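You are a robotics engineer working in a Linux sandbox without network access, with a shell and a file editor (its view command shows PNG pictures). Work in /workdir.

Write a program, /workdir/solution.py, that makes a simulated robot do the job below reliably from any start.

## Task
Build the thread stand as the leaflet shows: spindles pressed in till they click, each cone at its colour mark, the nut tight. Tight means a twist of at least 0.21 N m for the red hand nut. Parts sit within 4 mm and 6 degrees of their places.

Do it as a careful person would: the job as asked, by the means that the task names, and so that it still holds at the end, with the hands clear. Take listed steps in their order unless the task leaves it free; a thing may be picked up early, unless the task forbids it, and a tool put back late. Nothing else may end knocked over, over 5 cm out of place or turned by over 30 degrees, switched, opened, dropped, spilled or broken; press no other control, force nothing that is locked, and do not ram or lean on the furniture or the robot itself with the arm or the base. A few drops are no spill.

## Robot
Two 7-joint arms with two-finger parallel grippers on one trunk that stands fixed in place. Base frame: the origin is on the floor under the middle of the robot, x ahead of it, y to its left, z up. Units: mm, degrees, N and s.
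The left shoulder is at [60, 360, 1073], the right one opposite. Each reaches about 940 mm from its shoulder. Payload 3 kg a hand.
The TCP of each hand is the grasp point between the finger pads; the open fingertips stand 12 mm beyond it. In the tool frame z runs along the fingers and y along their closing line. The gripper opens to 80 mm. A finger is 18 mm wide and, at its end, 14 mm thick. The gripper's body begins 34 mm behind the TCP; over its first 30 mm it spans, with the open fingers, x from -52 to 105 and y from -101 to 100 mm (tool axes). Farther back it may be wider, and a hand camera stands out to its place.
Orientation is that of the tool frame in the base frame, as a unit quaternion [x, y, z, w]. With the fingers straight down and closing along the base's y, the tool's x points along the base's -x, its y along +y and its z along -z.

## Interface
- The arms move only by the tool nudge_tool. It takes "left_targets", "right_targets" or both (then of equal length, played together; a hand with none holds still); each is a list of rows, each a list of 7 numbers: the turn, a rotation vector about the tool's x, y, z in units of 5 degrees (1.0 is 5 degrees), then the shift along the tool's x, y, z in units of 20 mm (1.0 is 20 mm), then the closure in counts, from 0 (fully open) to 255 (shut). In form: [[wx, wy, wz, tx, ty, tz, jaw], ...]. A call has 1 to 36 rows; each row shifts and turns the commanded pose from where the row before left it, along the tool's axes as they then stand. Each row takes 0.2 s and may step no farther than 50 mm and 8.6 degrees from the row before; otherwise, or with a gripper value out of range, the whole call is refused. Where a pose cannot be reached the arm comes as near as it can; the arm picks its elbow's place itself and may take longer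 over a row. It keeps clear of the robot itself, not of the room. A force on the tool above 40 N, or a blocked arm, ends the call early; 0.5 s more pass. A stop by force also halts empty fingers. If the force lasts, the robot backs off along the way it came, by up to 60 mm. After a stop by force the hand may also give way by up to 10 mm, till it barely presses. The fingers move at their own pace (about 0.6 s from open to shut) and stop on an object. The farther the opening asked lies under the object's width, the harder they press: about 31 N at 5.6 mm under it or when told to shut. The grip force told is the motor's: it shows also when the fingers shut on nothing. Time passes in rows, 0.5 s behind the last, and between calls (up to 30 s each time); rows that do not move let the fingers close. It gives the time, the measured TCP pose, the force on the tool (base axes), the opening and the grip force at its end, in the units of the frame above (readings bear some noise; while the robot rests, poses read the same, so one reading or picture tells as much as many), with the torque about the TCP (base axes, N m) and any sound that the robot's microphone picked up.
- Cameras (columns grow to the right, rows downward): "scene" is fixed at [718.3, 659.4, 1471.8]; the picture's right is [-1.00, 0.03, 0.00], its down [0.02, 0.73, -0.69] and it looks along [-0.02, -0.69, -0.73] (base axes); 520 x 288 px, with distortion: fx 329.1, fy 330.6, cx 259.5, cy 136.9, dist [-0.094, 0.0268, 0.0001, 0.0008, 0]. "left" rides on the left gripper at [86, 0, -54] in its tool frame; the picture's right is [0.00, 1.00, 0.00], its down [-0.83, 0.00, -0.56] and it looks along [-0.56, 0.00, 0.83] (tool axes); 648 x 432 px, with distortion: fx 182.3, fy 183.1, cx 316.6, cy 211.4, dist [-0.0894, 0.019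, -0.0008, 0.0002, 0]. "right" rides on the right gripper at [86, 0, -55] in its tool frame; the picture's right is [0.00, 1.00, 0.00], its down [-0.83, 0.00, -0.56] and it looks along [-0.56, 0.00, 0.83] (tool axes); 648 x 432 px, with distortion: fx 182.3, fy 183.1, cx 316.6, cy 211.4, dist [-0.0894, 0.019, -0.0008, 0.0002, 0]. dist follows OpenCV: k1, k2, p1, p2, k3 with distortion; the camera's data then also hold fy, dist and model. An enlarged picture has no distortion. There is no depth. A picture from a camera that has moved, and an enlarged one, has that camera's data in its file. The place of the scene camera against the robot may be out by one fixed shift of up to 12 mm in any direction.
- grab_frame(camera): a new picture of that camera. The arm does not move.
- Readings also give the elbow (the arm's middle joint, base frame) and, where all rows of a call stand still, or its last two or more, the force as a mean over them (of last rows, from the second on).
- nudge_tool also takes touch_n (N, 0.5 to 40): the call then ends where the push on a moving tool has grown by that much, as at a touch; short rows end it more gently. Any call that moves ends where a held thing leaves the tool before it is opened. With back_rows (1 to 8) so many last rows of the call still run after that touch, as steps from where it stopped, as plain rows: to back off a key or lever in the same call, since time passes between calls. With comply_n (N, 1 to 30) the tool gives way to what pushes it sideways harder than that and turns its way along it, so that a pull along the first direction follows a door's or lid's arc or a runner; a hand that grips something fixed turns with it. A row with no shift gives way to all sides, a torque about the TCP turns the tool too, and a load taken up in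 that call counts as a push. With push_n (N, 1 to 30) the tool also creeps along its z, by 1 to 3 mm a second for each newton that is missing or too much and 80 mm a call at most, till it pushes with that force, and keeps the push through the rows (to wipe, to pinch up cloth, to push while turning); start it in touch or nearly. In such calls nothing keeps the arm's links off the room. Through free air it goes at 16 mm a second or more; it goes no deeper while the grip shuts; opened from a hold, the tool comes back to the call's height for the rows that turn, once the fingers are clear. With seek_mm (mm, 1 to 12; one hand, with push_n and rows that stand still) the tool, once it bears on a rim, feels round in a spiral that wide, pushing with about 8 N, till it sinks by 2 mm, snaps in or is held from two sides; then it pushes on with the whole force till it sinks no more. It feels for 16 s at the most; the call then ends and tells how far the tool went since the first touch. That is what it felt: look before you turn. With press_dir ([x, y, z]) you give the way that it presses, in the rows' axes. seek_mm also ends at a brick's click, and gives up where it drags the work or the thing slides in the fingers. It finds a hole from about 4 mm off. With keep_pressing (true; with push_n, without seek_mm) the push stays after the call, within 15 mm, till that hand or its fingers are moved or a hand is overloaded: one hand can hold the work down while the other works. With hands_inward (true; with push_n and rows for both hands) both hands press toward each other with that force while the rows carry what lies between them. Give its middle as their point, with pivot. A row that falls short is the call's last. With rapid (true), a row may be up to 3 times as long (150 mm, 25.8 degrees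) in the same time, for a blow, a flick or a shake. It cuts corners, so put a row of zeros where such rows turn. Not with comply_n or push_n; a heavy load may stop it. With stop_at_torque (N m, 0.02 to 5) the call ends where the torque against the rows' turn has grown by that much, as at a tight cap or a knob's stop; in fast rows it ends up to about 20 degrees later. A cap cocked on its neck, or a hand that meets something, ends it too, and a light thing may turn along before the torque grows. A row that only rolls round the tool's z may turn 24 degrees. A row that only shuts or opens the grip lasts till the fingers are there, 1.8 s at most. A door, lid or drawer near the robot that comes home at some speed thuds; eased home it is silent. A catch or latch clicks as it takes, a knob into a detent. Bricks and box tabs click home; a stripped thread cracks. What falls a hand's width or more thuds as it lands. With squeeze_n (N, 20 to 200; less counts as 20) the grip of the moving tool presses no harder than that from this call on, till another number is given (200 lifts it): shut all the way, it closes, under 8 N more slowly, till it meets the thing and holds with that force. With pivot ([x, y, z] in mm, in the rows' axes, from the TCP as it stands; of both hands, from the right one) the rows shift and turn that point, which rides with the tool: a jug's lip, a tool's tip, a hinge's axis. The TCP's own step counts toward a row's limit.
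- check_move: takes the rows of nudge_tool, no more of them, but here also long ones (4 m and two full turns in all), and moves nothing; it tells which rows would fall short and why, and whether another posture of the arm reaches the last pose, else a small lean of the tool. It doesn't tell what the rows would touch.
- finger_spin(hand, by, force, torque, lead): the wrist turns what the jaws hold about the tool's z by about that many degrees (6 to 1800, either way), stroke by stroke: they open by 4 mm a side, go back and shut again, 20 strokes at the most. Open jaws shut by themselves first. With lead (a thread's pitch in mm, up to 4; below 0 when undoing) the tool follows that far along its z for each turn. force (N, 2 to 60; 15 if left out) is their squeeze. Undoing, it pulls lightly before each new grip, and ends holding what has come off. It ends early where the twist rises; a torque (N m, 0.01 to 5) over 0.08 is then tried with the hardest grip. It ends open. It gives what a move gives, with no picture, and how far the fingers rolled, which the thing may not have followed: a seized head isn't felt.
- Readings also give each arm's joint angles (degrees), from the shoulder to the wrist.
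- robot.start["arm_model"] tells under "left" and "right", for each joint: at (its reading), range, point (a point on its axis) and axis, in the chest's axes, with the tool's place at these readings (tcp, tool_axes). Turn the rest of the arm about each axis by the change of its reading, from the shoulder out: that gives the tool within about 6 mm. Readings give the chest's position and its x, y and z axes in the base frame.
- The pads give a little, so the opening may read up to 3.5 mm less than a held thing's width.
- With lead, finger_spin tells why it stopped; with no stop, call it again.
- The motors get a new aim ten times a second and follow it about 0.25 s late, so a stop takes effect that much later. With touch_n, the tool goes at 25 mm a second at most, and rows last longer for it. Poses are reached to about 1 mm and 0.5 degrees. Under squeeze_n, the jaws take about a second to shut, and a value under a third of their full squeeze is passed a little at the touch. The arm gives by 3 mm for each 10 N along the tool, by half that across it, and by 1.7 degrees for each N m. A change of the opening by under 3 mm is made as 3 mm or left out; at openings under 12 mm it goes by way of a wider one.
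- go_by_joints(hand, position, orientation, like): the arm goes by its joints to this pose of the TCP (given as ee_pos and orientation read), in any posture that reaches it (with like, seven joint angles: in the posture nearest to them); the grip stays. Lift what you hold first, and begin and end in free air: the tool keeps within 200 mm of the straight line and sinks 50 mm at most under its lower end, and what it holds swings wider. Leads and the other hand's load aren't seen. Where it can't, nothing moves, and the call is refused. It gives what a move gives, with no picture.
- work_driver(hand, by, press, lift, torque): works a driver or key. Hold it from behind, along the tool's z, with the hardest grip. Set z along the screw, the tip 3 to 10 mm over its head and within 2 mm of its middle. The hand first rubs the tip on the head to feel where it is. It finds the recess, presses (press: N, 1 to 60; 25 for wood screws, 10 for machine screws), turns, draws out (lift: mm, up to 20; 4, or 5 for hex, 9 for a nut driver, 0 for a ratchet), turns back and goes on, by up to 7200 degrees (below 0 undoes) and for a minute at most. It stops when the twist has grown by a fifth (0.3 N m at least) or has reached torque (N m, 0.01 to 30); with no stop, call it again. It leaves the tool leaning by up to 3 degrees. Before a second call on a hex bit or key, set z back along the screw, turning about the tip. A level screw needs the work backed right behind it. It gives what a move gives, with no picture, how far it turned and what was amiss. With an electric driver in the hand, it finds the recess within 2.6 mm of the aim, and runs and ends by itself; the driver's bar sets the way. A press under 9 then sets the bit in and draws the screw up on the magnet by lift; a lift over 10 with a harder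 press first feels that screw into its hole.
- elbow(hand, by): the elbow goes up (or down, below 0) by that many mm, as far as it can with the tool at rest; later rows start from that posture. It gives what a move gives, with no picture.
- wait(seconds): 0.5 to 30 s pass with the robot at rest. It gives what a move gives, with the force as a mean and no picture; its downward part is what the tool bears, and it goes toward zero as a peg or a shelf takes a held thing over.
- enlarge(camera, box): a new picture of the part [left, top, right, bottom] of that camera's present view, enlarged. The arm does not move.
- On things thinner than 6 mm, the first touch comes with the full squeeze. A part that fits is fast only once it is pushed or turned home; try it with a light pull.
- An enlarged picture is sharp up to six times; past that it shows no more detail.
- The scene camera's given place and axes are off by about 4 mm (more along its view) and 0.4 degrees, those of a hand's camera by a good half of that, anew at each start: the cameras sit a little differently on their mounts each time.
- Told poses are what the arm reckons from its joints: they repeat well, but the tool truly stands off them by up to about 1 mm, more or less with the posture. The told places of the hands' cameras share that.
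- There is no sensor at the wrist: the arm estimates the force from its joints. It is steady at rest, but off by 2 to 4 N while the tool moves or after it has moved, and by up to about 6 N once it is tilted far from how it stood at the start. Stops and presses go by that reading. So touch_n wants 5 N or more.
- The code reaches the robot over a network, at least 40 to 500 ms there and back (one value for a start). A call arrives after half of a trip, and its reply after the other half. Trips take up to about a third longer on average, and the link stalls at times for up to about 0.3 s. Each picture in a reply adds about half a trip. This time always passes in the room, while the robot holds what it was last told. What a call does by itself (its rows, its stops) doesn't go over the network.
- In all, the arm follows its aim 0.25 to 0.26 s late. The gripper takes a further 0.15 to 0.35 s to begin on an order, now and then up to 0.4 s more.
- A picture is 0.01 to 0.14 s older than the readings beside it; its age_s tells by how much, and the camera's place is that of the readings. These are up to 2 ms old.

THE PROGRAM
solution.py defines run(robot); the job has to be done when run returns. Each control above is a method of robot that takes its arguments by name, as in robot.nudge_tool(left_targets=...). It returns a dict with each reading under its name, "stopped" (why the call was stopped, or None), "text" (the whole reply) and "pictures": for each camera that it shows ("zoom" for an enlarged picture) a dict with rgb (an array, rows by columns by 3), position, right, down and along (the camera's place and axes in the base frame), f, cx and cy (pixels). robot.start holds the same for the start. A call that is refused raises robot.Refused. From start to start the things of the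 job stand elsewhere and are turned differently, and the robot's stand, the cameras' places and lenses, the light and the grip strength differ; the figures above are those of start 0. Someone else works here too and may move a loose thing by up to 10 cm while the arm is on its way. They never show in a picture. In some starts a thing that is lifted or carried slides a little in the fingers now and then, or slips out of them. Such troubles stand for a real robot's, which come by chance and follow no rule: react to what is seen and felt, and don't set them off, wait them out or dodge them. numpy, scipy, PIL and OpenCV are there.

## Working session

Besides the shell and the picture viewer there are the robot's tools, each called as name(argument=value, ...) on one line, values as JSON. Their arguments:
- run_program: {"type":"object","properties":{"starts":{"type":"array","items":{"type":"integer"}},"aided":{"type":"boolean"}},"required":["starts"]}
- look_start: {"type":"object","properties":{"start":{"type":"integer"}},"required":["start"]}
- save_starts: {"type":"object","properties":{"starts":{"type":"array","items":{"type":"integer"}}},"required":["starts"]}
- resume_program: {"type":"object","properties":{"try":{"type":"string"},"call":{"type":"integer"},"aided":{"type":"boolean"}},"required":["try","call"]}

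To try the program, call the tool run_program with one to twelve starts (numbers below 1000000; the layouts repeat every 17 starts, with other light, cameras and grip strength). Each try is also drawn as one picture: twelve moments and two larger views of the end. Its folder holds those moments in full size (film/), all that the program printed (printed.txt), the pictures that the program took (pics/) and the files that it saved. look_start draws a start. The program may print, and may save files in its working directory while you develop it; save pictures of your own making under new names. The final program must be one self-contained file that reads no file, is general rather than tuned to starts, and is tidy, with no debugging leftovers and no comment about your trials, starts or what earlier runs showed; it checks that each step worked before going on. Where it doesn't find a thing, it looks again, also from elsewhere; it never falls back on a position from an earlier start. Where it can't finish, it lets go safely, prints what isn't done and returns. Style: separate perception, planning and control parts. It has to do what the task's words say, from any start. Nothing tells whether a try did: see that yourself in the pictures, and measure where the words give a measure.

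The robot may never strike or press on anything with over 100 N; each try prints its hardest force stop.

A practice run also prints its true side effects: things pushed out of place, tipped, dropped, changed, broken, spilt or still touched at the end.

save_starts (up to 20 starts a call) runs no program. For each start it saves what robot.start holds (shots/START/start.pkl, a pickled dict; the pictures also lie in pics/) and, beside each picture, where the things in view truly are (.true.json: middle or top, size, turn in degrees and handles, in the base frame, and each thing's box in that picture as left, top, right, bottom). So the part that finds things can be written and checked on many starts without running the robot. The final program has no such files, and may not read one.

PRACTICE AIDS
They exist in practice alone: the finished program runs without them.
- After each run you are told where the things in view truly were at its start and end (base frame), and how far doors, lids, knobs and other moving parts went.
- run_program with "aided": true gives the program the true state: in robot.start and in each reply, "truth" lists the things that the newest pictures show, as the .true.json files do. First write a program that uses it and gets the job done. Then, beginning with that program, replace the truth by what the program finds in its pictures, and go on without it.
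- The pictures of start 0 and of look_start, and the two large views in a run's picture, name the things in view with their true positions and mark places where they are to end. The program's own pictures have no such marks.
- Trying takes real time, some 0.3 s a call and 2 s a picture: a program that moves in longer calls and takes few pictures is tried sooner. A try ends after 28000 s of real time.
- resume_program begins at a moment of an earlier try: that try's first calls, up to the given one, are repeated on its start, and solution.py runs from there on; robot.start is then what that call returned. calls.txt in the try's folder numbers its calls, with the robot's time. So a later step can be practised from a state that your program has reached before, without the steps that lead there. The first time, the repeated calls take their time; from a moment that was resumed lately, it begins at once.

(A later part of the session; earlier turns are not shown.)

```bash
cd /workdir && ls && wc -l src/*.py dev/*.py && cat dev/mk.sh dev/d.sh dev/ed.py dev/st.py && ls -d */ | head -50
```

```text
__pycache__
dev
pics
runs
shots
solution.py
src
start0
tmp
   154 src/a_head.py
   504 src/b_see.py
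   516 src/c_plan.py
   138 src/d_arm.py
   502 src/e_job.py
    44 dev/cal.py
    29 dev/chroma.py
    18 dev/dg.py
    19 dev/e1.py
    15 dev/e2.py
     6 dev/ed.py
    57 dev/fing.py
    25 dev/geo.py
    32 dev/lib0.py
    32 dev/lib1.py
    59 dev/lib2.py
    12 dev/mont.py
    17 dev/st.py
    19 dev/survey.py
    13 dev/sv.py
    37 dev/t_plan.py
    14 dev/t_q.py
    24 dev/t_route.py
    22 dev/t_survey.py
    25 dev/t_wide.py
   143 dev/tail.py
    30 dev/vw.py
     8 dev/x_nut.py
    15 dev/x_nut2.py
    16 dev/x_nut3.py
    16 dev/x_nut4.py
  2561 total
#!/bin/bash
# usage: mk.sh [RESUME=path] [ONLY=list] [EXTRA=file]   (env)
cd /workdir
cat src/a_head.py src/b_see.py src/c_plan.py src/d_arm.py src/e_job.py > solution.py
if [ -z "$FINAL" ]; then
cat dev/tail.py >> solution.py
echo "RESUME='${RESUME}'; ONLY=[${ONLY}]" >> solution.py
[ -n "$EXTRA" ] && cat $EXTRA >> solution.py
fi
python3 -m py_compile solution.py
#!/bin/bash
python3 /workdir/dev/dg.py "$@" | grep -v "d None q 0.[1234]" | sed -E 's/np.float64\(([-0-9]+)[.0-9]*\)/\1/g' | cut -c1-190 | uniq
def sub(f,a,b,n=1):
    s=open(f).read(); assert s.count(a)>=1,(f,a); open(f,'w').write(s.replace(a,b) if n==0 else s.replace(a,b,n))
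def cut(f,a,b,new=''):
    """replace from the start of a up to (not including) b; returns the old text"""
    s=open(f).read(); i=s.index(a); j=s.index(b,i+1) if b else len(s); open(f,'w').write(s[:i]+new+s[j:]); return s[i:j]
A,B,C,D,E,T=(*('/workdir/src/%s.py'%n for n in ('a_head','b_see','c_plan','d_arm','e_job')),'/workdir/dev/tail.py')
import sys; _a=sys.argv; sys.argv=['x']
exec(open('/workdir/dev/vw.py').read()); sys.argv=_a
exec(''.join(open(f'/workdir/src/{n}.py').read() for n in ('c_plan','d_arm','e_job')))
def _rich(o):
    if type(o) is tuple and len(o)==3 and isinstance(o[0],str) and o[0]=='@':
        r=object.__new__(globals()[o[1]]); r.__dict__.update(_rich(o[2])); return r
    if isinstance(o,dict): return {k:_rich(v) for k,v in o.items()}
    if type(o) in(list,tuple): return type(o)(_rich(v) for v in o)
    return o
def state(run,i):
    d=_rich(pickle.load(open(f'/workdir/runs/{run}/state_{i:02d}.pkl','rb')))
    return d['scene'],{k:a[0]['linkage'] for k,a in d['arms'].items()}
def step_of(run,call):
    s=None
    for l in open(f'/workdir/runs/{run}/log.txt'):
        if l.startswith('STEP') and int(l.split()[3])<=call: s=int(l.split()[1])
    return s
__pycache__/
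dev/
pics/
runs/
shots/
src/
start0/
tmp/
```

```bash
cd /workdir && cat src/a_head.py src/b_see.py
```

```text
"""Builds the thread stand: spindles, plates, holders, cones, mast, guide bar and hand nut.

The hands lean outward, camera on the far side, which gives them the reach for the stand.
A hand's pose is the array (x, y, z, yaw, lean); a thing's place is the middle of its foot.
"""
import copy
import itertools
import re
from dataclasses import dataclass

import cv2
import numpy as np
from scipy.spatial.transform import Rotation

# ------------------------------------------------------------------ the kit (mm)
TABLE = 740.0
WORK_AREA = (510.0, 1010.0, -560.0, 520.0)
BASE_TOP, BOSS_TOP, SOCKET_TOP = 16.0, 32.0, 44.0
ROW_X, MARK_X = 8.0, -41.0
STATIONS = (124.0, 52.0, -52.0, -124.0)
COLOURS = ("red", "white", "blue", "yellow")
RACK_FLOOR, RACK_PITCH = 5.0, 45.0
SPINDLE_LOOSE, SPINDLE_HOME, MAST_HOME = 23.0, 16.0, 16.0
MAST_SHOULDER, MAST_TENON, BAR_SEAT = 189.0, 200.0, 190.0
THREAD_PITCH, TIGHT = 1.25, 0.21
HEIGHT = {"plate": 10.0, "holder": 34.0, "cone": 108.0, "nut": 16.0, "bar": 12.0,
          "spindle": 100.0, "mast": 213.0, "rack": 25.0,
          "fallen spindle": 10.0, "fallen holder": 32.0, "fallen cone": 54.0, "fallen mast": 16.0}
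COUNT = {"spindle": 4, "plate": 4, "holder": 4, "cone": 4, "mast": 1, "bar": 1, "nut": 1}

# Things are stacks of upright rounded prisms: x, y, half length, half width, radius, top.
SHAPES = {
    "plate": [(0, 0, 0, 0, 28, 10)],
    "holder": [(0, 0, 0, 0, 15, 34)],
    "cone": [(0, 0, 0, 0, 27, 35), (0, 0, 0, 0, 24, 70), (0, 0, 0, 0, 20.5, 98),
             (0, 0, 0, 0, 10, 108)],
    "nut": [(0, 0, 0, 0, 15, 16)],
    "bar": [(0, 0, 11, 140, 0, 13)],
    "spindle": [(0, 0, 0, 0, 5, 100)],
    "mast": [(0, 0, 8, 8, 0, MAST_SHOULDER), (0, 0, 5.5, 5.5, 0, MAST_TENON), (0, 0, 0, 0, 4, 213)],
    "rack": [(0, 0, 31, 115, 0, HEIGHT["rack"])],
    "base": [(0, 0, 55, 160, 0, BASE_TOP), (ROW_X, 0, 13.5, 13.5, 0, SOCKET_TOP),
             *((ROW_X, y, 0, 0, 12, BOSS_TOP) for y in STATIONS)],
    "leaflet": [(150 + low / 4, 0, 150 - low / 4, 220, 0, high)
                for low, high in itertools.pairwise((0, 20, 50, 90, 140, 200, 280, 400))],
    "fallen spindle": [(0, 0, 50, 5, 0, 10)],
    "fallen holder": [(0, 0, 17, 16, 0, 32)],
    "fallen cone": [(-36, 0, 18, 27, 0, 53), (0, 0, 18, 23.5, 0, 47), (36, 0, 18, 20, 0, 40)],
    "fallen mast": [(0, 0, 107, 8, 0, 16)],
}

# Parts that can fall over: the radius at the foot, and the degrees by which the side tapers.
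# A fallen part's place is under its middle; its yaw and slope lead from its foot to its top.
TAPERS = {"spindle": (5.0, 0.0), "holder": (16.5, 5.2), "cone": (27.0, 5.5), "mast": (8.0, 0.0)}

# ------------------------------------------------------------------ the hand (tool frame, mm)
CAMERA_PLACE = np.array([85.5, 0.0, -54.3])
CAMERA_AXES = np.array([[0.0, 1.0, 0.0], [-0.8269, 0.0, -0.5624], [-0.5624, 0.0, 0.8269]])
FINGERTIP_DROP, LOWEST_TCP, WRIST_TO_TCP = 14.7, 16.0, 300.0
UP = np.array([0.0, 0.0, 1.0])


@dataclass(eq=False)
class Thing:
    kind: str
    place: np.ndarray
    yaw: float = 0.0
    colour: str = ""
    slope: float = 0.0

    @property
    def name(self):
        return f"{self.colour} {self.kind}".strip()

    @property
    def part(self):
        return self.kind.split()[-1]

    def point(self, x=0.0, y=0.0, z=0.0):
        return self.place + turned((x, y, z + self.slope * x), self.yaw)


def radius_at(kind, height):
    radius, taper = TAPERS[kind]
    return radius - height * np.sin(np.radians(taper))


def heading(yaw):
    return np.array([np.cos(np.radians(yaw)), np.sin(np.radians(yaw)), 0.0])


def turned(points, yaw):
    return Rotation.from_euler("z", yaw, degrees=True).apply(points)


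def bearing(vector):
    return np.degrees(np.arctan2(vector[..., 1], vector[..., 0]))


def wrap(angle, period=360.0):
    return (angle + period / 2) % period - period / 2


def apart(a, b):
    return float(np.hypot(a[0] - b[0], a[1] - b[1]))


def around(place, reach):
    return (max(place[0] - reach, WORK_AREA[0]), min(place[0] + reach, WORK_AREA[1]),
            max(place[1] - reach, WORK_AREA[2]), min(place[1] + reach, WORK_AREA[3]))


def within(place, area):
    return area[0] < place[0] < area[1] and area[2] < place[1] < area[3]


def attitude(poses):
    yaw, lean = np.asarray(poses)[..., 3], np.asarray(poses)[..., 4]
    return Rotation.from_euler("ZYX", np.stack([yaw, -lean, 180 + 0 * yaw], -1), degrees=True)


def shifted(pose, shift):
    return pose + np.r_[shift, 0.0, 0.0]


def prisms(things, swell=0.0):
    """Rows of x, y, yaw, half length, half width, radius and top, in the base frame."""
    return np.array([(*thing.point(x, y)[:2], thing.yaw, length, width, radius + swell,
                      thing.place[2] + top)
                     for thing in things
                     for x, y, length, width, radius, top in SHAPES[thing.kind]]).reshape(-1, 7)


def underside(kind):
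    """Points over the underside of a thing, from the middle of its foot."""
    def span(middle, half):
        return middle + np.linspace(-half, half, int(half / 7) + 2)

    return np.array([point for x, y, length, width, radius, _ in SHAPES[kind]
                     for point in itertools.product(span(x, length + radius), span(y, width + radius), [0.0])])


def floor(points, solids):
    """The height of what lies under each point: the top of a prism, or else the table."""
    return np.max([np.where(side_distance(points, prism) < 1e-9, prism[6], TABLE) for prism in solids], 0)


def side_distance(points, prism):
    x, y, yaw, length, width, radius, _ = prism
    offset = points[..., :2] - (x, y)
    along, across = (np.abs(offset @ heading(yaw + turn)[:2]) for turn in (0, 90))
    return np.hypot(np.maximum(along - length, 0), np.maximum(across - width, 0)) - radius


# ================================================================== perception
def step_up(value, width=0.05):
    return 0.5 + 0.5 * np.tanh(value / (2 * width))


def near_hue(tones, a, b, spread_a, spread_b):
    return np.exp(-((tones[..., 1] - a) / spread_a) ** 2 - ((tones[..., 2] - b) / spread_b) ** 2)


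# Tones are log brightness, log red/green and log green/blue, each less that of the table top.
SHADES = {
    "wood": lambda t: near_hue(t, 0.01, 0.02, 0.09, 0.16),
    "grey": lambda t: near_hue(t, -0.21, -0.34, 0.11, 0.14),
    "green": lambda t: near_hue(t, -0.41, -0.24, 0.11, 0.14),
    "red": lambda t: step_up(t[..., 1] - 0.28),
    "blue": lambda t: step_up(-0.62 - t[..., 2]),
    "yellow": lambda t: step_up(t[..., 2] - 0.28) * step_up(0.25 - t[..., 1]),
    "white": lambda t: near_hue(t, -0.19, -0.28, 0.12, 0.16) * step_up(t[..., 0] - 0.05),
    "black": lambda t: SHADES["grey"](t) * step_up(-0.05 - t[..., 0]),
    "light": lambda t: near_hue(t, -0.19, -0.31, 0.12, 0.16) * step_up(t[..., 0] + 0.2),
    "metal": lambda t: near_hue(t, -0.19, -0.31, 0.14, 0.18) * step_up(t[..., 0] + 0.45),
    "steel": lambda t: near_hue(t, -0.2 - 0.06 * t[..., 0], -0.3, 0.09, 0.2),
    "paper": lambda t: step_up(-0.12 - t[..., 2]),
    "bright": lambda t: np.clip(t[..., 0], -1.0, 0.6),
}


class View:
    """One picture, with the means to look up points of the room in it."""

    def __init__(self, picture, origin, axes, wood=0.0):
        self.origin, self.axes = np.asarray(origin, float), axes
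        self.focal = np.array([picture["f"], picture.get("fy", picture["f"])])
        self.middle = np.array([picture["cx"], picture["cy"]])
        self.dist = picture.get("dist")
        logs = np.log(cv2.GaussianBlur(picture["rgb"].astype(np.float32), (0, 0), 0.6) + 4)
        tones = np.dstack([logs.mean(2), logs[..., 0] - logs[..., 1], logs[..., 1] - logs[..., 2]])
        self.tones = (tones - wood).astype(np.float32)

    def project(self, points):
        local = (np.asarray(points, float) - self.origin) @ self.axes.T
        x, y = (local[..., i] / np.maximum(local[..., 2], 1.0) for i in (0, 1))
        if self.dist is not None:
            k1, k2, p1, p2 = self.dist[:4]
            r2 = x * x + y * y
            k = 1 + k1 * r2 + k2 * r2 * r2
            x, y = (x * k + 2 * p1 * x * y + p2 * (r2 + 2 * x * x),
                    y * k + 2 * p2 * x * y + p1 * (r2 + 2 * y * y))
        return np.stack([x, y], -1) * self.focal + self.middle

    def sample(self, points):
        pixels = np.clip(self.project(points), -9999, 9999).astype(np.float32)
        tones = cv2.remap(self.tones, pixels.reshape(-1, pixels.shape[-2], 2), None,
                          cv2.INTER_LINEAR, borderMode=cv2.BORDER_REPLICATE)
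        return tones.reshape(*pixels.shape[:-1], 3)

    def shows(self, points, slope=1.25):
        """Whether the points are in the picture, above the hand's body and not too far aside."""
        local = (np.asarray(points, float) - self.origin) @ self.axes.T
        pixels, size = self.project(points), np.array(self.tones.shape[1::-1])
        inside = ((pixels > 2) & (pixels < size - 3)).all(-1)
        return inside & (local[..., 1] < 0.72 * local[..., 2]) & (
            np.hypot(local[..., 0], local[..., 1]) < slope * local[..., 2])

    def beside_fingers(self, points):
        """Whether the points are off the parts of the picture that the wide open fingers take up."""
        local = (points - self.origin) @ self.axes.T
        return (local[..., 1] < 0.22 * local[..., 2]) | (np.abs(local[..., 0]) < 0.33 * local[..., 2])

    def pixel_size(self, point):
        return float((point - self.origin) @ self.axes[2] / self.focal[0])


def level_grid(area, height, pitch):
    xs, ys = np.arange(area[0], area[1], pitch), np.arange(area[2], area[3], pitch)
    return np.stack(np.meshgrid(xs, ys, [height], indexing="ij"), -1)[:, :, 0]


def table_tone(view):
    points = level_grid((540, 900, view.origin[1] - 250, view.origin[1] + 250), TABLE, 5.0)
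    return np.median(view.sample(points)[view.shows(points)], axis=0)


def find_mount(picture, opening):
    """The camera's true place and axes in the tool frame, from the seams of the finger pads."""
    t, points, normals = np.linspace(-5.5, 5.5, 12), [], []
    for side in (1, -1):
        points += [(8.35, side * (opening / 2 + 9.9), s + 2.5) for s in t]
        points += [(s, side * (opening / 2 + 8.42), -5.7) for s in t]
        normals += [(0, side, 0)] * 2 * len(t)
    points, normals = np.array(points), np.array(normals)
    view, best = View(picture, np.zeros(3), CAMERA_AXES), np.zeros(4)
    for span, count, gap in ((9.0, 19, 1.0), (1.2, 7, 0.5), (0.4, 5, 0.3), (0.15, 5, 0.25)):
        shifts = np.linspace(-span, span, count)
        rolls = np.linspace(-span, span, 5) * 0.6 if span < 2 else [0.0]
        grid = best + np.array(list(itertools.product(shifts, shifts, shifts, rolls)))
        unroll = Rotation.from_rotvec(-np.radians(grid[:, 3:]) * CAMERA_AXES[2]).as_matrix()
        seen = np.einsum("gij,gnj->gni", unroll,
                         points - CAMERA_PLACE - (grid[:, :3] @ CAMERA_AXES)[:, None])
        rise = (view.sample(seen + gap * normals) - view.sample(seen - gap * normals))[..., 0]
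        scores = (np.minimum(rise, 0.8) if gap > 0.4 else rise).mean(1)
        best = grid[scores.argmax()]
    if scores.max() < 0.4:
        return None
    roll = Rotation.from_rotvec(np.radians(best[3]) * CAMERA_AXES[2])
    return CAMERA_PLACE + best[:3] @ CAMERA_AXES, roll.apply(CAMERA_AXES)


# An outline is an array of rows: point, normal, and the sign of the step in brightness
# along the normal (0 where any change of tone will do).
def circle(radius, z, sign=0, x=0.0, y=0.0, count=40):
    normals = heading_fan(count)
    return np.c_[normals * radius + (x, y, z), normals, np.full(count, sign)]


def heading_fan(count):
    angles = np.arange(count) * 2 * np.pi / count
    return np.c_[np.cos(angles), np.sin(angles), np.zeros(count)]


def rectangle(half_x, half_y, z, sign=0, x=0.0, y=0.0, count=8):
    rows = []
    for side, t in itertools.product((1, -1), np.linspace(-0.8, 0.8, count)):
        rows.append((x + side * half_x, y + t * half_y, z, side, 0, 0, sign))
        rows.append((x + t * half_x, y + side * half_y, z, 0, side, 0, sign))
    return np.array(rows)


def flanks(kind, start, end, count, radius=None):
    """Both sides of a fallen part, between two distances from its foot."""
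    return np.array([(s - HEIGHT[kind] / 2, side * (radius or radius_at(kind, s)), radius_at(kind, s),
                      0, side, 0, 0) for s in np.linspace(start, end, count) for side in (1, -1)])


def rim(kind, s, start, end, count):
    """A line across a fallen part at a distance s from its foot, on both sides of its axis."""
    return np.array([(s - HEIGHT[kind] / 2, side * y, radius_at(kind, s), 1, 0, 0, 0)
                     for y in np.linspace(start, end, count) for side in (1, -1)])


def hidden(points, origin, solids):
    """Which points have one of the prisms between them and the camera."""
    blocked, sight = np.zeros(len(points), bool), origin - points
    for prism, part in itertools.product(solids, (0.3, 0.65, 1.0)):
        climb = np.clip(part * (prism[6] - points[:, 2]) / sight[:, 2], 0, 1)
        blocked |= (climb > 0.004) & (side_distance(points + climb[:, None] * sight, prism) < 1e-9)
    return blocked


MAST_OUTLINE = np.vstack([rectangle(8.0, 8.0, MAST_SHOULDER), rectangle(5.5, 5.5, MAST_TENON),
                          circle(2.6, 213.0, count=24)])
ROD_TOPS = {"spindle": circle(4.5, 100.0, -1), "mast": MAST_OUTLINE}
EYELETS = np.vstack([circle(7.0, 12.0, -1, 0.0, y, 16) for y in STATIONS])
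OUTLINES = {
    "plate": circle(27.7, 10.0, count=60),
    "holder": np.vstack([circle(13.4, 34.0), circle(5.6, 34.0, 1)]),
    "cone": np.vstack([circle(10.15, 108.0), circle(8.2, 108.0, 1)]),
    "nut": np.vstack([circle(14.8, 16.0), circle(7.5, 16.0), circle(4.5, 16.0, 1)]),
    "seated holder": circle(16.5, 0.0),
    "spindle": np.vstack([circle(5.0, 99.1), circle(4.02, 100.0)]),
    "spindle foot": circle(5.0, 1.0)[np.r_[-9:10]],
    "mast": MAST_OUTLINE,
    "mast foot": np.array([*((8, y, 0, 1, 0, 0, 0) for y in np.linspace(-6, 6, 12)),
                           *((8, 8 * side, z, 0, side, 0, 0) for side in (1, -1)
                             for z in range(3, 40, 6))]),
    "bar": np.vstack([rectangle(11.0, 140.0, 12.0, count=16), rectangle(5.9, 5.9, 12.0, count=4),
                      EYELETS]),
    "base": np.vstack([rectangle(55.0, 160.0, BASE_TOP - 2, count=20),
                       *(rectangle(6.5, 16.0, BASE_TOP, 0, MARK_X, y, 4) for y in STATIONS)]),
    "boss": np.vstack([circle(11.55, BOSS_TOP), circle(6.45, BOSS_TOP), circle(5.1, BOSS_TOP - 1.3, 1)]),
    "socket": np.vstack([rectangle(14.0, 14.0, SOCKET_TOP), rectangle(8.5, 8.5, SOCKET_TOP - 2, 1)]),
    "fallen spindle": np.vstack([flanks("spindle", 3, 97, 20), rim("spindle", 0, 0.4, 3.2, 5),
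                                 rim("spindle", 100, 0.4, 3.2, 5)]),
    "fallen holder": np.vstack([flanks("holder", 3, 31, 14), rim("holder", 0, 1, 14, 7),
                                rim("holder", 34, 1, 11, 7)]),
< truncated lines 330-374 >
... 0.2),
            (98, 12, 15, colour, 0.3), (108, 0, 6, colour, -0.3), (2, 31, 35, colour, -0.2),
            (98, 21, 25, colour, -0.2)]


PATTERNS = {
    "plate": [(10, 9, 25, "black", 1.0), (10, 32, 37, "grey", -0.7), (10, 32, 37, "wood", 0.2)],
    "holder": [(34, 7.5, 11.5, "light", 0.6), (34, 7.5, 11.5, "bright", 0.35),
               (34, 0, 3.5, "bright", -0.35), (34, 16, 20, "light", -0.4),
               (34, 16, 20, "black", -0.1), (0, 0, 12, "wood", -0.4), (0, 22, 30, "green", -0.5)],
    "nut": [(16, 9, 13, "red", 1.0), (16, 0, 5, "red", -0.3), (8, 21, 27, "red", -1.5),
            (8, 21, 27, "grey", -0.5), (8, 21, 27, "green", -1.0)],
    "spindle": [(100, 0, 3.2, "light", 1.1), (100, 8, 12, "grey", -1.5),
                (100, 8, 12, "green", -1.0)],
    "stray spindle": [(100, 0, 3.2, "light", 0.8), (100, 0, 3.2, "bright", 0.5),
                      (100, 7, 11, "light", -1.2), (100, 7, 11, "bright", -0.3)],
    "stray mast": [(213, 0, 3, "metal", 0.4), (200, 0, 5, "metal", 0.3), (189, 0, 7, "metal", 0.4),
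                   (213, 9, 14, "metal", -0.4), (189, 15, 20, "metal", -0.6)],
    **{colour: cone_pattern(colour) for colour in COLOURS},
}


def spot(view, pattern, foot, area, pitch=1.5, least=0.4, spacing=20.0):
    """Places in an area where a round thing standing at height foot fits the picture, best first."""
    margin = pitch * np.ceil(40 / pitch)
    area = np.array(area) + (-margin, margin, -margin, margin)
    total, planes = 0.0, {}
    for z, inner, outer, shade, weight in pattern:
        if z not in planes:
            planes[z] = view.sample(level_grid(area, foot + z, pitch))
        steps = np.arange(-int(outer / pitch), int(outer / pitch) + 1) * pitch
        radius = np.hypot(*np.meshgrid(steps, steps))
        ring = ((radius >= inner) & (radius <= outer)).astype(np.float32)
        total = total + weight * cv2.filter2D(SHADES[shade](planes[z]), -1, ring / ring.sum())
    grid = level_grid(area, foot, pitch)
    total[~(view.shows(grid) & view.shows(grid + max(planes) * UP))] = -1
    edge = int(margin / pitch)
    total, grid = total[edge:-edge, edge:-edge], grid[edge:-edge, edge:-edge]
    found = []
    while total.max() > least and len(found) < 12:
        index = np.unravel_index(total.argmax(), total.shape)
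        found.append((grid[index], float(total[index])))
        total[np.hypot(*(grid[..., i] - grid[index][i] for i in (0, 1))) < spacing] = -1
    return found


def spot_oblong(view, shade, half_x, half_y, z, area, pitch=3.0, solids=()):
    """The place, yaw and score of the oblong of a shade that fits best.

    If any prisms are given, they and the fingers do not count.
    """
    grid = level_grid(area, TABLE + z, pitch)
    cover = (SHADES[shade](view.sample(grid)) * view.shows(grid, 1.8)).astype(np.float32)
    if len(solids):
        points = grid[cover > 0.05]
        cover[cover > 0.05] *= view.beside_fingers(points) & ~hidden(points, view.origin, solids)
    steps = np.arange(-int((half_y + 30) / pitch), int((half_y + 30) / pitch) + 1) * pitch
    cells = np.stack(np.meshgrid(steps, steps, indexing="ij"), -1)
    best = (None, 0.0, -1.0)
    for yaw in range(-90, 90, 3):
        outside = np.maximum(np.abs(cells @ heading(yaw)[:2]) - half_x,
                             np.abs(cells @ heading(yaw + 90)[:2]) - half_y)
        body, edge = outside < -1, (outside > 4) & (outside < 14)
        kernel = (body / body.sum() - edge / edge.sum()).astype(np.float32)
        scores = cv2.filter2D(cover, -1, kernel, borderType=cv2.BORDER_CONSTANT)
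        if scores.max() > best[2]:
            index = np.unravel_index(scores.argmax(), scores.shape)
            best = (grid[index] - z * UP, float(yaw), float(scores.max()))
    return best


LEAST_SCORE = {"plate": 0.9, "holder": 0.62, "nut": 0.42, "spindle": 0.8, **dict.fromkeys(COLOURS, 0.58)}
LEAST_QUALITY = {"plate": 0.5, "holder": 0.5, "nut": 0.6, "spindle": 0.5, "cone": 0.64, "base": 0.6}


def extent(thing, sinks):
    """The points that a view must take in for recognising a thing."""
    points = turned(OUTLINES[thing.kind][:, :3], thing.yaw) + thing.place
    return np.vstack([points - sink * UP for sink in (0, *sinks)])


def thread_colour(view, place):
    """The shade round the tip of a cone; white, which shadows tint, is what is left over."""
    tones = view.sample(circle(14.0, 98.0)[:, :3] + place)
    return next((shade for shade in ("red", "blue", "yellow", "green", "wood")
                 if SHADES[shade](tones).mean() > 0.4), "white")


def recognise(view, thing, reach, sinks=(), behind=(), turn=3.0, least=0.45):
    """The thing as the view shows it within reach of its place, or None.

    It may also stand lower by about one of the sinks, if that fits clearly better.
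    Edges that lie behind the given things are left out.
    """
    outline, turn = OUTLINES[thing.kind], turn * (thing.kind in ("bar", "mast"))
    solids = np.vstack([prisms(behind, swell=2.5), prisms([thing] * (thing.kind == "mast"))])
    outline = outline[~hidden(thing.place + turned(outline[:, :3], thing.yaw), view.origin, solids)]
    level = fit_outline(view, outline, thing.place, thing.yaw, reach, turn)
    fits = [fit_outline(view, outline, thing.place - sink * UP, thing.yaw, reach, turn, 7.0)
            for sink in sinks]
    fits = [fit for fit in fits if abs(fit[0][2] - thing.place[2]) > 2 and fit[2] > level[2] + 0.04]
    place, yaw, quality = max([level, *fits], key=lambda fit: fit[2])
    if thing.kind in ROD_TOPS and quality < 0.62:
        top = view.sample(circle(2.0, HEIGHT[thing.kind])[:, :3] + place)
        quality *= SHADES["steel"](top).mean() > 0.4
    if quality < least or thing.colour not in ("", thread_colour(view, place)):
        return None
    return Thing(thing.kind, place, yaw, thing.colour)


def lookalikes(known):
    """The things that a search for a dropped part must not look at, as prisms."""
    return prisms([thing for thing in known if thing.kind not in ("base", "rack", "plate", "nut")], 4.0)


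def spot_standing(view, kind, area, known, footing):
    """The likeliest place in an area for a rod that has come down on its foot, or None.

    For any rod, footing tells the height at which it would rest.
    """
    best, least = None, 0.64
    for ledge in (0.0, RACK_FLOOR, HEIGHT["plate"], BASE_TOP, HEIGHT["rack"], BOSS_TOP):
        for place, _ in spot(view, PATTERNS[f"stray {kind}"], TABLE + ledge, area, least=0.5):
            ray = place + HEIGHT[kind] * UP - view.origin
            beyond = view.origin + ray[None] * (TABLE - view.origin[2]) / ray[2]
            if (abs(footing(Thing(kind, place)) - place[2]) < 2 and view.beside_fingers(beyond)
                    and not hidden(beyond, view.origin, lookalikes(known))):
                place, yaw, quality = max((fit_outline(view, ROD_TOPS[kind], place, yaw, 3.0, 15.0)
                                           for yaw in (-30, 0, 30)), key=lambda fit: fit[2])
                if quality > least:
                    best, least = Thing(kind, place, yaw), quality
    return best


def spot_fallen(view, kind, colour, area, known):
    """The likeliest place in an area for a part that lies on its side, or None."""
    radius = radius_at(kind, HEIGHT[kind] / 2)
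    place, yaw, score = spot_oblong(view, fallen_shade(kind, colour), radius, 0.47 * HEIGHT[kind],
                                    radius, area, 2.0, lookalikes(known))
    return Thing(f"fallen {kind}", place, wrap(yaw + 90, 180), colour) if score > 0.35 else None


def fallen_shade(kind, colour):
    return "paper" if colour == "white" else colour or "metal"


def recognise_fallen(view, guess):
    """A fallen part as a close-up from straight above shows it, or None."""
    turns = {"holder": range(0, 360, 15), "spindle": [0]}.get(guess.part, [0, 180])
    slides = {"holder": [0], "mast": range(-32, 33, 16)}.get(guess.part, [-16, 0, 16])
    place, yaw, quality = max((fit_outline(view, OUTLINES[guess.kind], guess.point(slide), guess.yaw + turn, 9.0, 6.0)
                               for turn in turns for slide in slides), key=lambda fit: fit[2])
    thing = Thing(guess.kind, place, wrap(yaw), guess.colour)
    ridge = [thing.point(along * HEIGHT[thing.part], 0.0, HEIGHT[thing.kind] * 0.8)
             for along in np.linspace(-0.35, 0.35, 15)]
    match = SHADES[fallen_shade(thing.part, thing.colour)](view.sample(ridge)).mean()
    return thing if quality > 0.54 and match > 0.5 else None


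def find_round(view, kind, area, foot):
    """The upright parts of a kind in an area, each with a score."""
    found = []
    for colour in COLOURS if kind == "cone" else ("",):
        name = colour or kind
        for place, score in spot(view, PATTERNS[name], foot, area, least=LEAST_SCORE[name]):
            place, _, quality = fit_outline(view, OUTLINES[kind], place)
            if quality >= LEAST_QUALITY[kind]:
                found.append((Thing(kind, place, 0.0, colour), score + quality))
    return found


def find_bar(view):
    """The bar, as a dark strip that shows at least three of its eyelets."""
    place, yaw, _ = spot_oblong(view, "black", 11.0, 140.0, HEIGHT["bar"], WORK_AREA)
    sides = OUTLINES["bar"][np.abs(OUTLINES["bar"][:, 0]) == 11]
    place, yaw, _ = fit_outline(view, sides, place, yaw, 5.0, 3.0)
    places = place + np.outer(np.arange(-150, 151, 1.5), heading(yaw + 90))
    rims = turned(EYELETS[:, :3], yaw) + places[:, None]
    strength = edge_strength(view, rims, turned(EYELETS[:, 3:6], yaw), EYELETS[:, 6], 2.0)
    support = np.sort((strength * view.shows(rims, 1.8)).reshape(len(places), 4, -1).mean(2))[:, 1]
    if support.max() < 0.55:
        return []
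    place, yaw, quality = fit_outline(view, OUTLINES["bar"], places[support.argmax()], yaw, 3.0, 2.0)
    return [(Thing("bar", place, yaw), quality)]


def find_base(view):
    """The base, turned so that its marks lie at MARK_X, and the station of each colour."""
    place, yaw, _ = spot_oblong(view, "green", 55.0, 160.0, BASE_TOP, WORK_AREA)
    place, yaw, quality = max((fit_outline(view, OUTLINES["base"], place, yaw + turn, 5.0, 3.0)
                               for turn in (0, 180)), key=lambda fit: fit[2])
    base = Thing("base", place, wrap(yaw))
    tones = view.sample([[base.point(MARK_X, station + y, BASE_TOP) for y in (-8, 0, 8)]
                         for station in STATIONS])
    match = {colour: SHADES[colour](tones).mean(1) for colour in COLOURS}
    order = max(itertools.permutations(COLOURS),
                key=lambda order: sum(match[colour][i] for i, colour in enumerate(order)))
    if quality < LEAST_QUALITY["base"] or sum(match[c][i] for i, c in enumerate(order)) < 2.4:
        return None
    return base, dict(zip(order, STATIONS))


def find_leaflet(view):
    """The leaflet, by its foot: a long line with the table before it and paper behind."""
    leaflet, least = None, 0.6
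    for yaw in range(-24, 25, 2):
        grid = level_grid((-130, 130, -450, 450), TABLE, 4.0) @ turned(np.eye(3), yaw) + (970, 0, 0)
        paper = SHADES["paper"](view.sample(grid))
        scores = cv2.blur((paper[3:] - paper[:-3]) * view.shows(grid[3:], 2.2), (105, 1))
        if scores.max() > least:
            row, column = np.unravel_index(scores.argmax(), scores.shape)
            leaflet, least = Thing("leaflet", grid[row + 1, column], yaw), scores.max()
    return leaflet


def find_rack(view, spindles):
    """The rack and the parts in it, from a full row of spindles."""
    for first, last in itertools.combinations(spindles, 2):
        pitch = (last.place - first.place) / 3
        row = [[other for other in spindles if apart(other.place, first.place + i * pitch) < 5]
               for i in range(4)]
        if all(row) and abs(np.linalg.norm(pitch) - RACK_PITCH) < 3:
            yaw = wrap(bearing(pitch) + 90, 180)
            ends = (first.place - pitch, last.place + pitch)
            end = max(ends, key=lambda end: fit_outline(view, MAST_OUTLINE, end, yaw)[2])
            middle = min(row[1][0].place, row[2][0].place, key=lambda place: apart(place, end))
            return (Thing("rack", middle - RACK_FLOOR * UP, yaw),
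                    [Thing("mast", end, yaw), *(near[0] for near in row)])
    return None


def find_parts(view, area, fitted):
    """The loose parts in an area, surest first, less those that are only fitted ones seen askew."""
    def top(thing):
        return view.project(thing.point(z=HEIGHT[thing.kind]))

    kinds = [kind for kind in COUNT if sum(thing.kind == kind for thing in fitted) < COUNT[kind]]
    found = find_bar(view) if "bar" in kinds else []
    for kind in ("spindle", "plate", "holder", "cone", "nut"):
        if kind in kinds:
            found += find_round(view, kind, area, TABLE + RACK_FLOOR * (kind == "spindle"))
    return [thing for thing, _ in sorted(found, key=lambda pair: -pair[1])
            if not any(other.kind == thing.kind and np.linalg.norm(top(other) - top(thing))
                       * view.pixel_size(other.place) < 20 for other in fitted)]


class Camera:
    """A hand's camera. Its pose on the hand is calibrated from the fingers and from parallax."""

    def __init__(self, robot, side):
        self.robot, self.side, self.wood = robot, side, 0.0
        self.place, self.axes = CAMERA_PLACE, CAMERA_AXES
        self.frame = View(robot.start["pictures"][side], CAMERA_PLACE, CAMERA_AXES)

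    def view(self, picture, tcp, tool=None):
        if tool is None:
            tool = np.array([picture[axis] for axis in ("right", "down", "along")]).T @ CAMERA_AXES
        return View(picture, tcp + tool @ self.place, self.axes @ tool.T, self.wood)

    def wide(self, tcp):
        return self.view(self.robot.grab_frame(camera=self.side)["pictures"][self.side], tcp)

    def enlarged(self, box):
        box = [float(edge) for edge in box]
        return self.robot.enlarge(camera=self.side, box=box)["pictures"]["zoom"]

    def close_up(self, points, tcp, tool=None):
        """An enlarged view that takes in these points of the tool frame."""
        pixels, size = self.frame.project(points), np.array(self.frame.tones.shape[1::-1])
        half = np.clip(((np.ptp(pixels, axis=0) / 2 + 16) / (3, 2)).max(), 18, 108) * np.array([3, 2])
        middle = np.clip((pixels.min(0) + pixels.max(0)) / 2, half, size - half)
        return self.view(self.enlarged([*(middle - half), *(middle + half)]), tcp, tool)

    def calibrate_on_fingers(self, opening):
        mount = find_mount(self.enlarged([205, 215, 429, 364]), opening)
        if mount:
            self.place, self.axes = mount
        return bool(mount)

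    def calibrate_on_parallax(self, tool, climb, drift):
        """Corrects the tilt, given how far a fixed thing seemed to drift as the hand climbed."""
        turn = Rotation.from_rotvec(tool.inv().apply(np.cross(UP, drift) / climb))
        self.place, self.axes = turn.apply(self.place), turn.apply(self.axes)
```

```bash
cd /workdir && sed -n 172,225p src/b_see.py
```

```text
    "fallen spindle": np.vstack([flanks("spindle", 3, 97, 20), rim("spindle", 0, 0.4, 3.2, 5),
                                 rim("spindle", 100, 0.4, 3.2, 5)]),
    "fallen holder": np.vstack([flanks("holder", 3, 31, 14), rim("holder", 0, 1, 14, 7),
                                rim("holder", 34, 1, 11, 7)]),
    "fallen cone": np.vstack([flanks("cone", 6, 92, 20), flanks("cone", 100, 106, 4, 10.0),
                              rim("cone", 0, 2, 23, 6), rim("cone", 108, 1, 8, 4)]),
    "fallen mast": np.vstack([flanks("mast", 4, 185, 20), flanks("mast", 191, 198, 4, 5.5),
                              flanks("mast", 202, 211, 4, 4.0), rim("mast", 0, 0.5, 6.5, 5)]),
}


def edge_strength(view, points, normals, signs, gap):
    change = view.sample(points + gap * normals) - view.sample(points - gap * normals)
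    any_change = np.sqrt(change[..., 0] ** 2 + 4 * (change[..., 1:] ** 2).sum(-1))
    strength = np.where(signs == 0, any_change, signs * change[..., 0])
    return strength / (np.abs(strength) + 0.15)


def fit_outline(view, outline, place, yaw=0.0, reach=4.0, turn=0.0, rise=0.0):
    """Slides an outline over a view: within reach sideways, turn in yaw and rise in height.

    Returns the place, the yaw and how well edges of the picture bear the outline out (0 to 1).
    """
    outline = outline[view.shows(turned(outline[:, :3], yaw) + place, 2.0)]
    if len(outline) < 12:
        return np.array(place, float), yaw, 0.0
    centre = turned(outline[:, :3].mean(0), yaw) + place
    pixel, sight = view.pixel_size(centre), centre - view.origin
    moves = np.array([[1, 0, 0], [0, 1, 0], sight / sight[2]])
    spans, offset = np.array([reach, reach, rise, turn], float), np.zeros(4)
    count = int(np.clip(reach / max(0.7, pixel), 3, 12))
    counts = np.array([count, count, 3, 3])
    while True:
        step = spans / counts
        grid = offset + np.array(list(itertools.product(
            *(np.linspace(-s, s, 2 * n + 1) if s else [0.0] for s, n in zip(spans, counts)))))
        spin = Rotation.from_euler("z", yaw + grid[:, 3:], degrees=True).as_matrix()
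        points = outline[:, :3] @ spin.swapaxes(1, 2) + (place + grid[:, :3] @ moves)[:, None]
        scores = edge_strength(view, points, outline[:, 3:6] @ spin.swapaxes(1, 2), outline[:, 6],
                               max(0.8 * step[0], 1.3 * pixel)).mean(1)
        offset = grid[scores.argmax()]
        if step[0] < 0.25 * pixel:
            return place + offset[:3] @ moves, yaw + offset[3], float(scores.max())
        spans, counts = step * (1.2, 1.2, 1.5, 1.5), np.array([3, 3, 3, 3])


# A pattern is a list of rings: height, inner radius, outer radius, shade, weight.
def cone_pattern(colour):
    return [(8, 20, 24, colour, 0.25), (40, 17, 20, colour, 0.25), (70, 15, 17, colour, 0.2),
            (98, 12, 15, colour, 0.3), (108, 0, 6, colour, -0.3), (2, 31, 35, colour, -0.2),
            (98, 21, 25, colour, -0.2)]


PATTERNS = {
```

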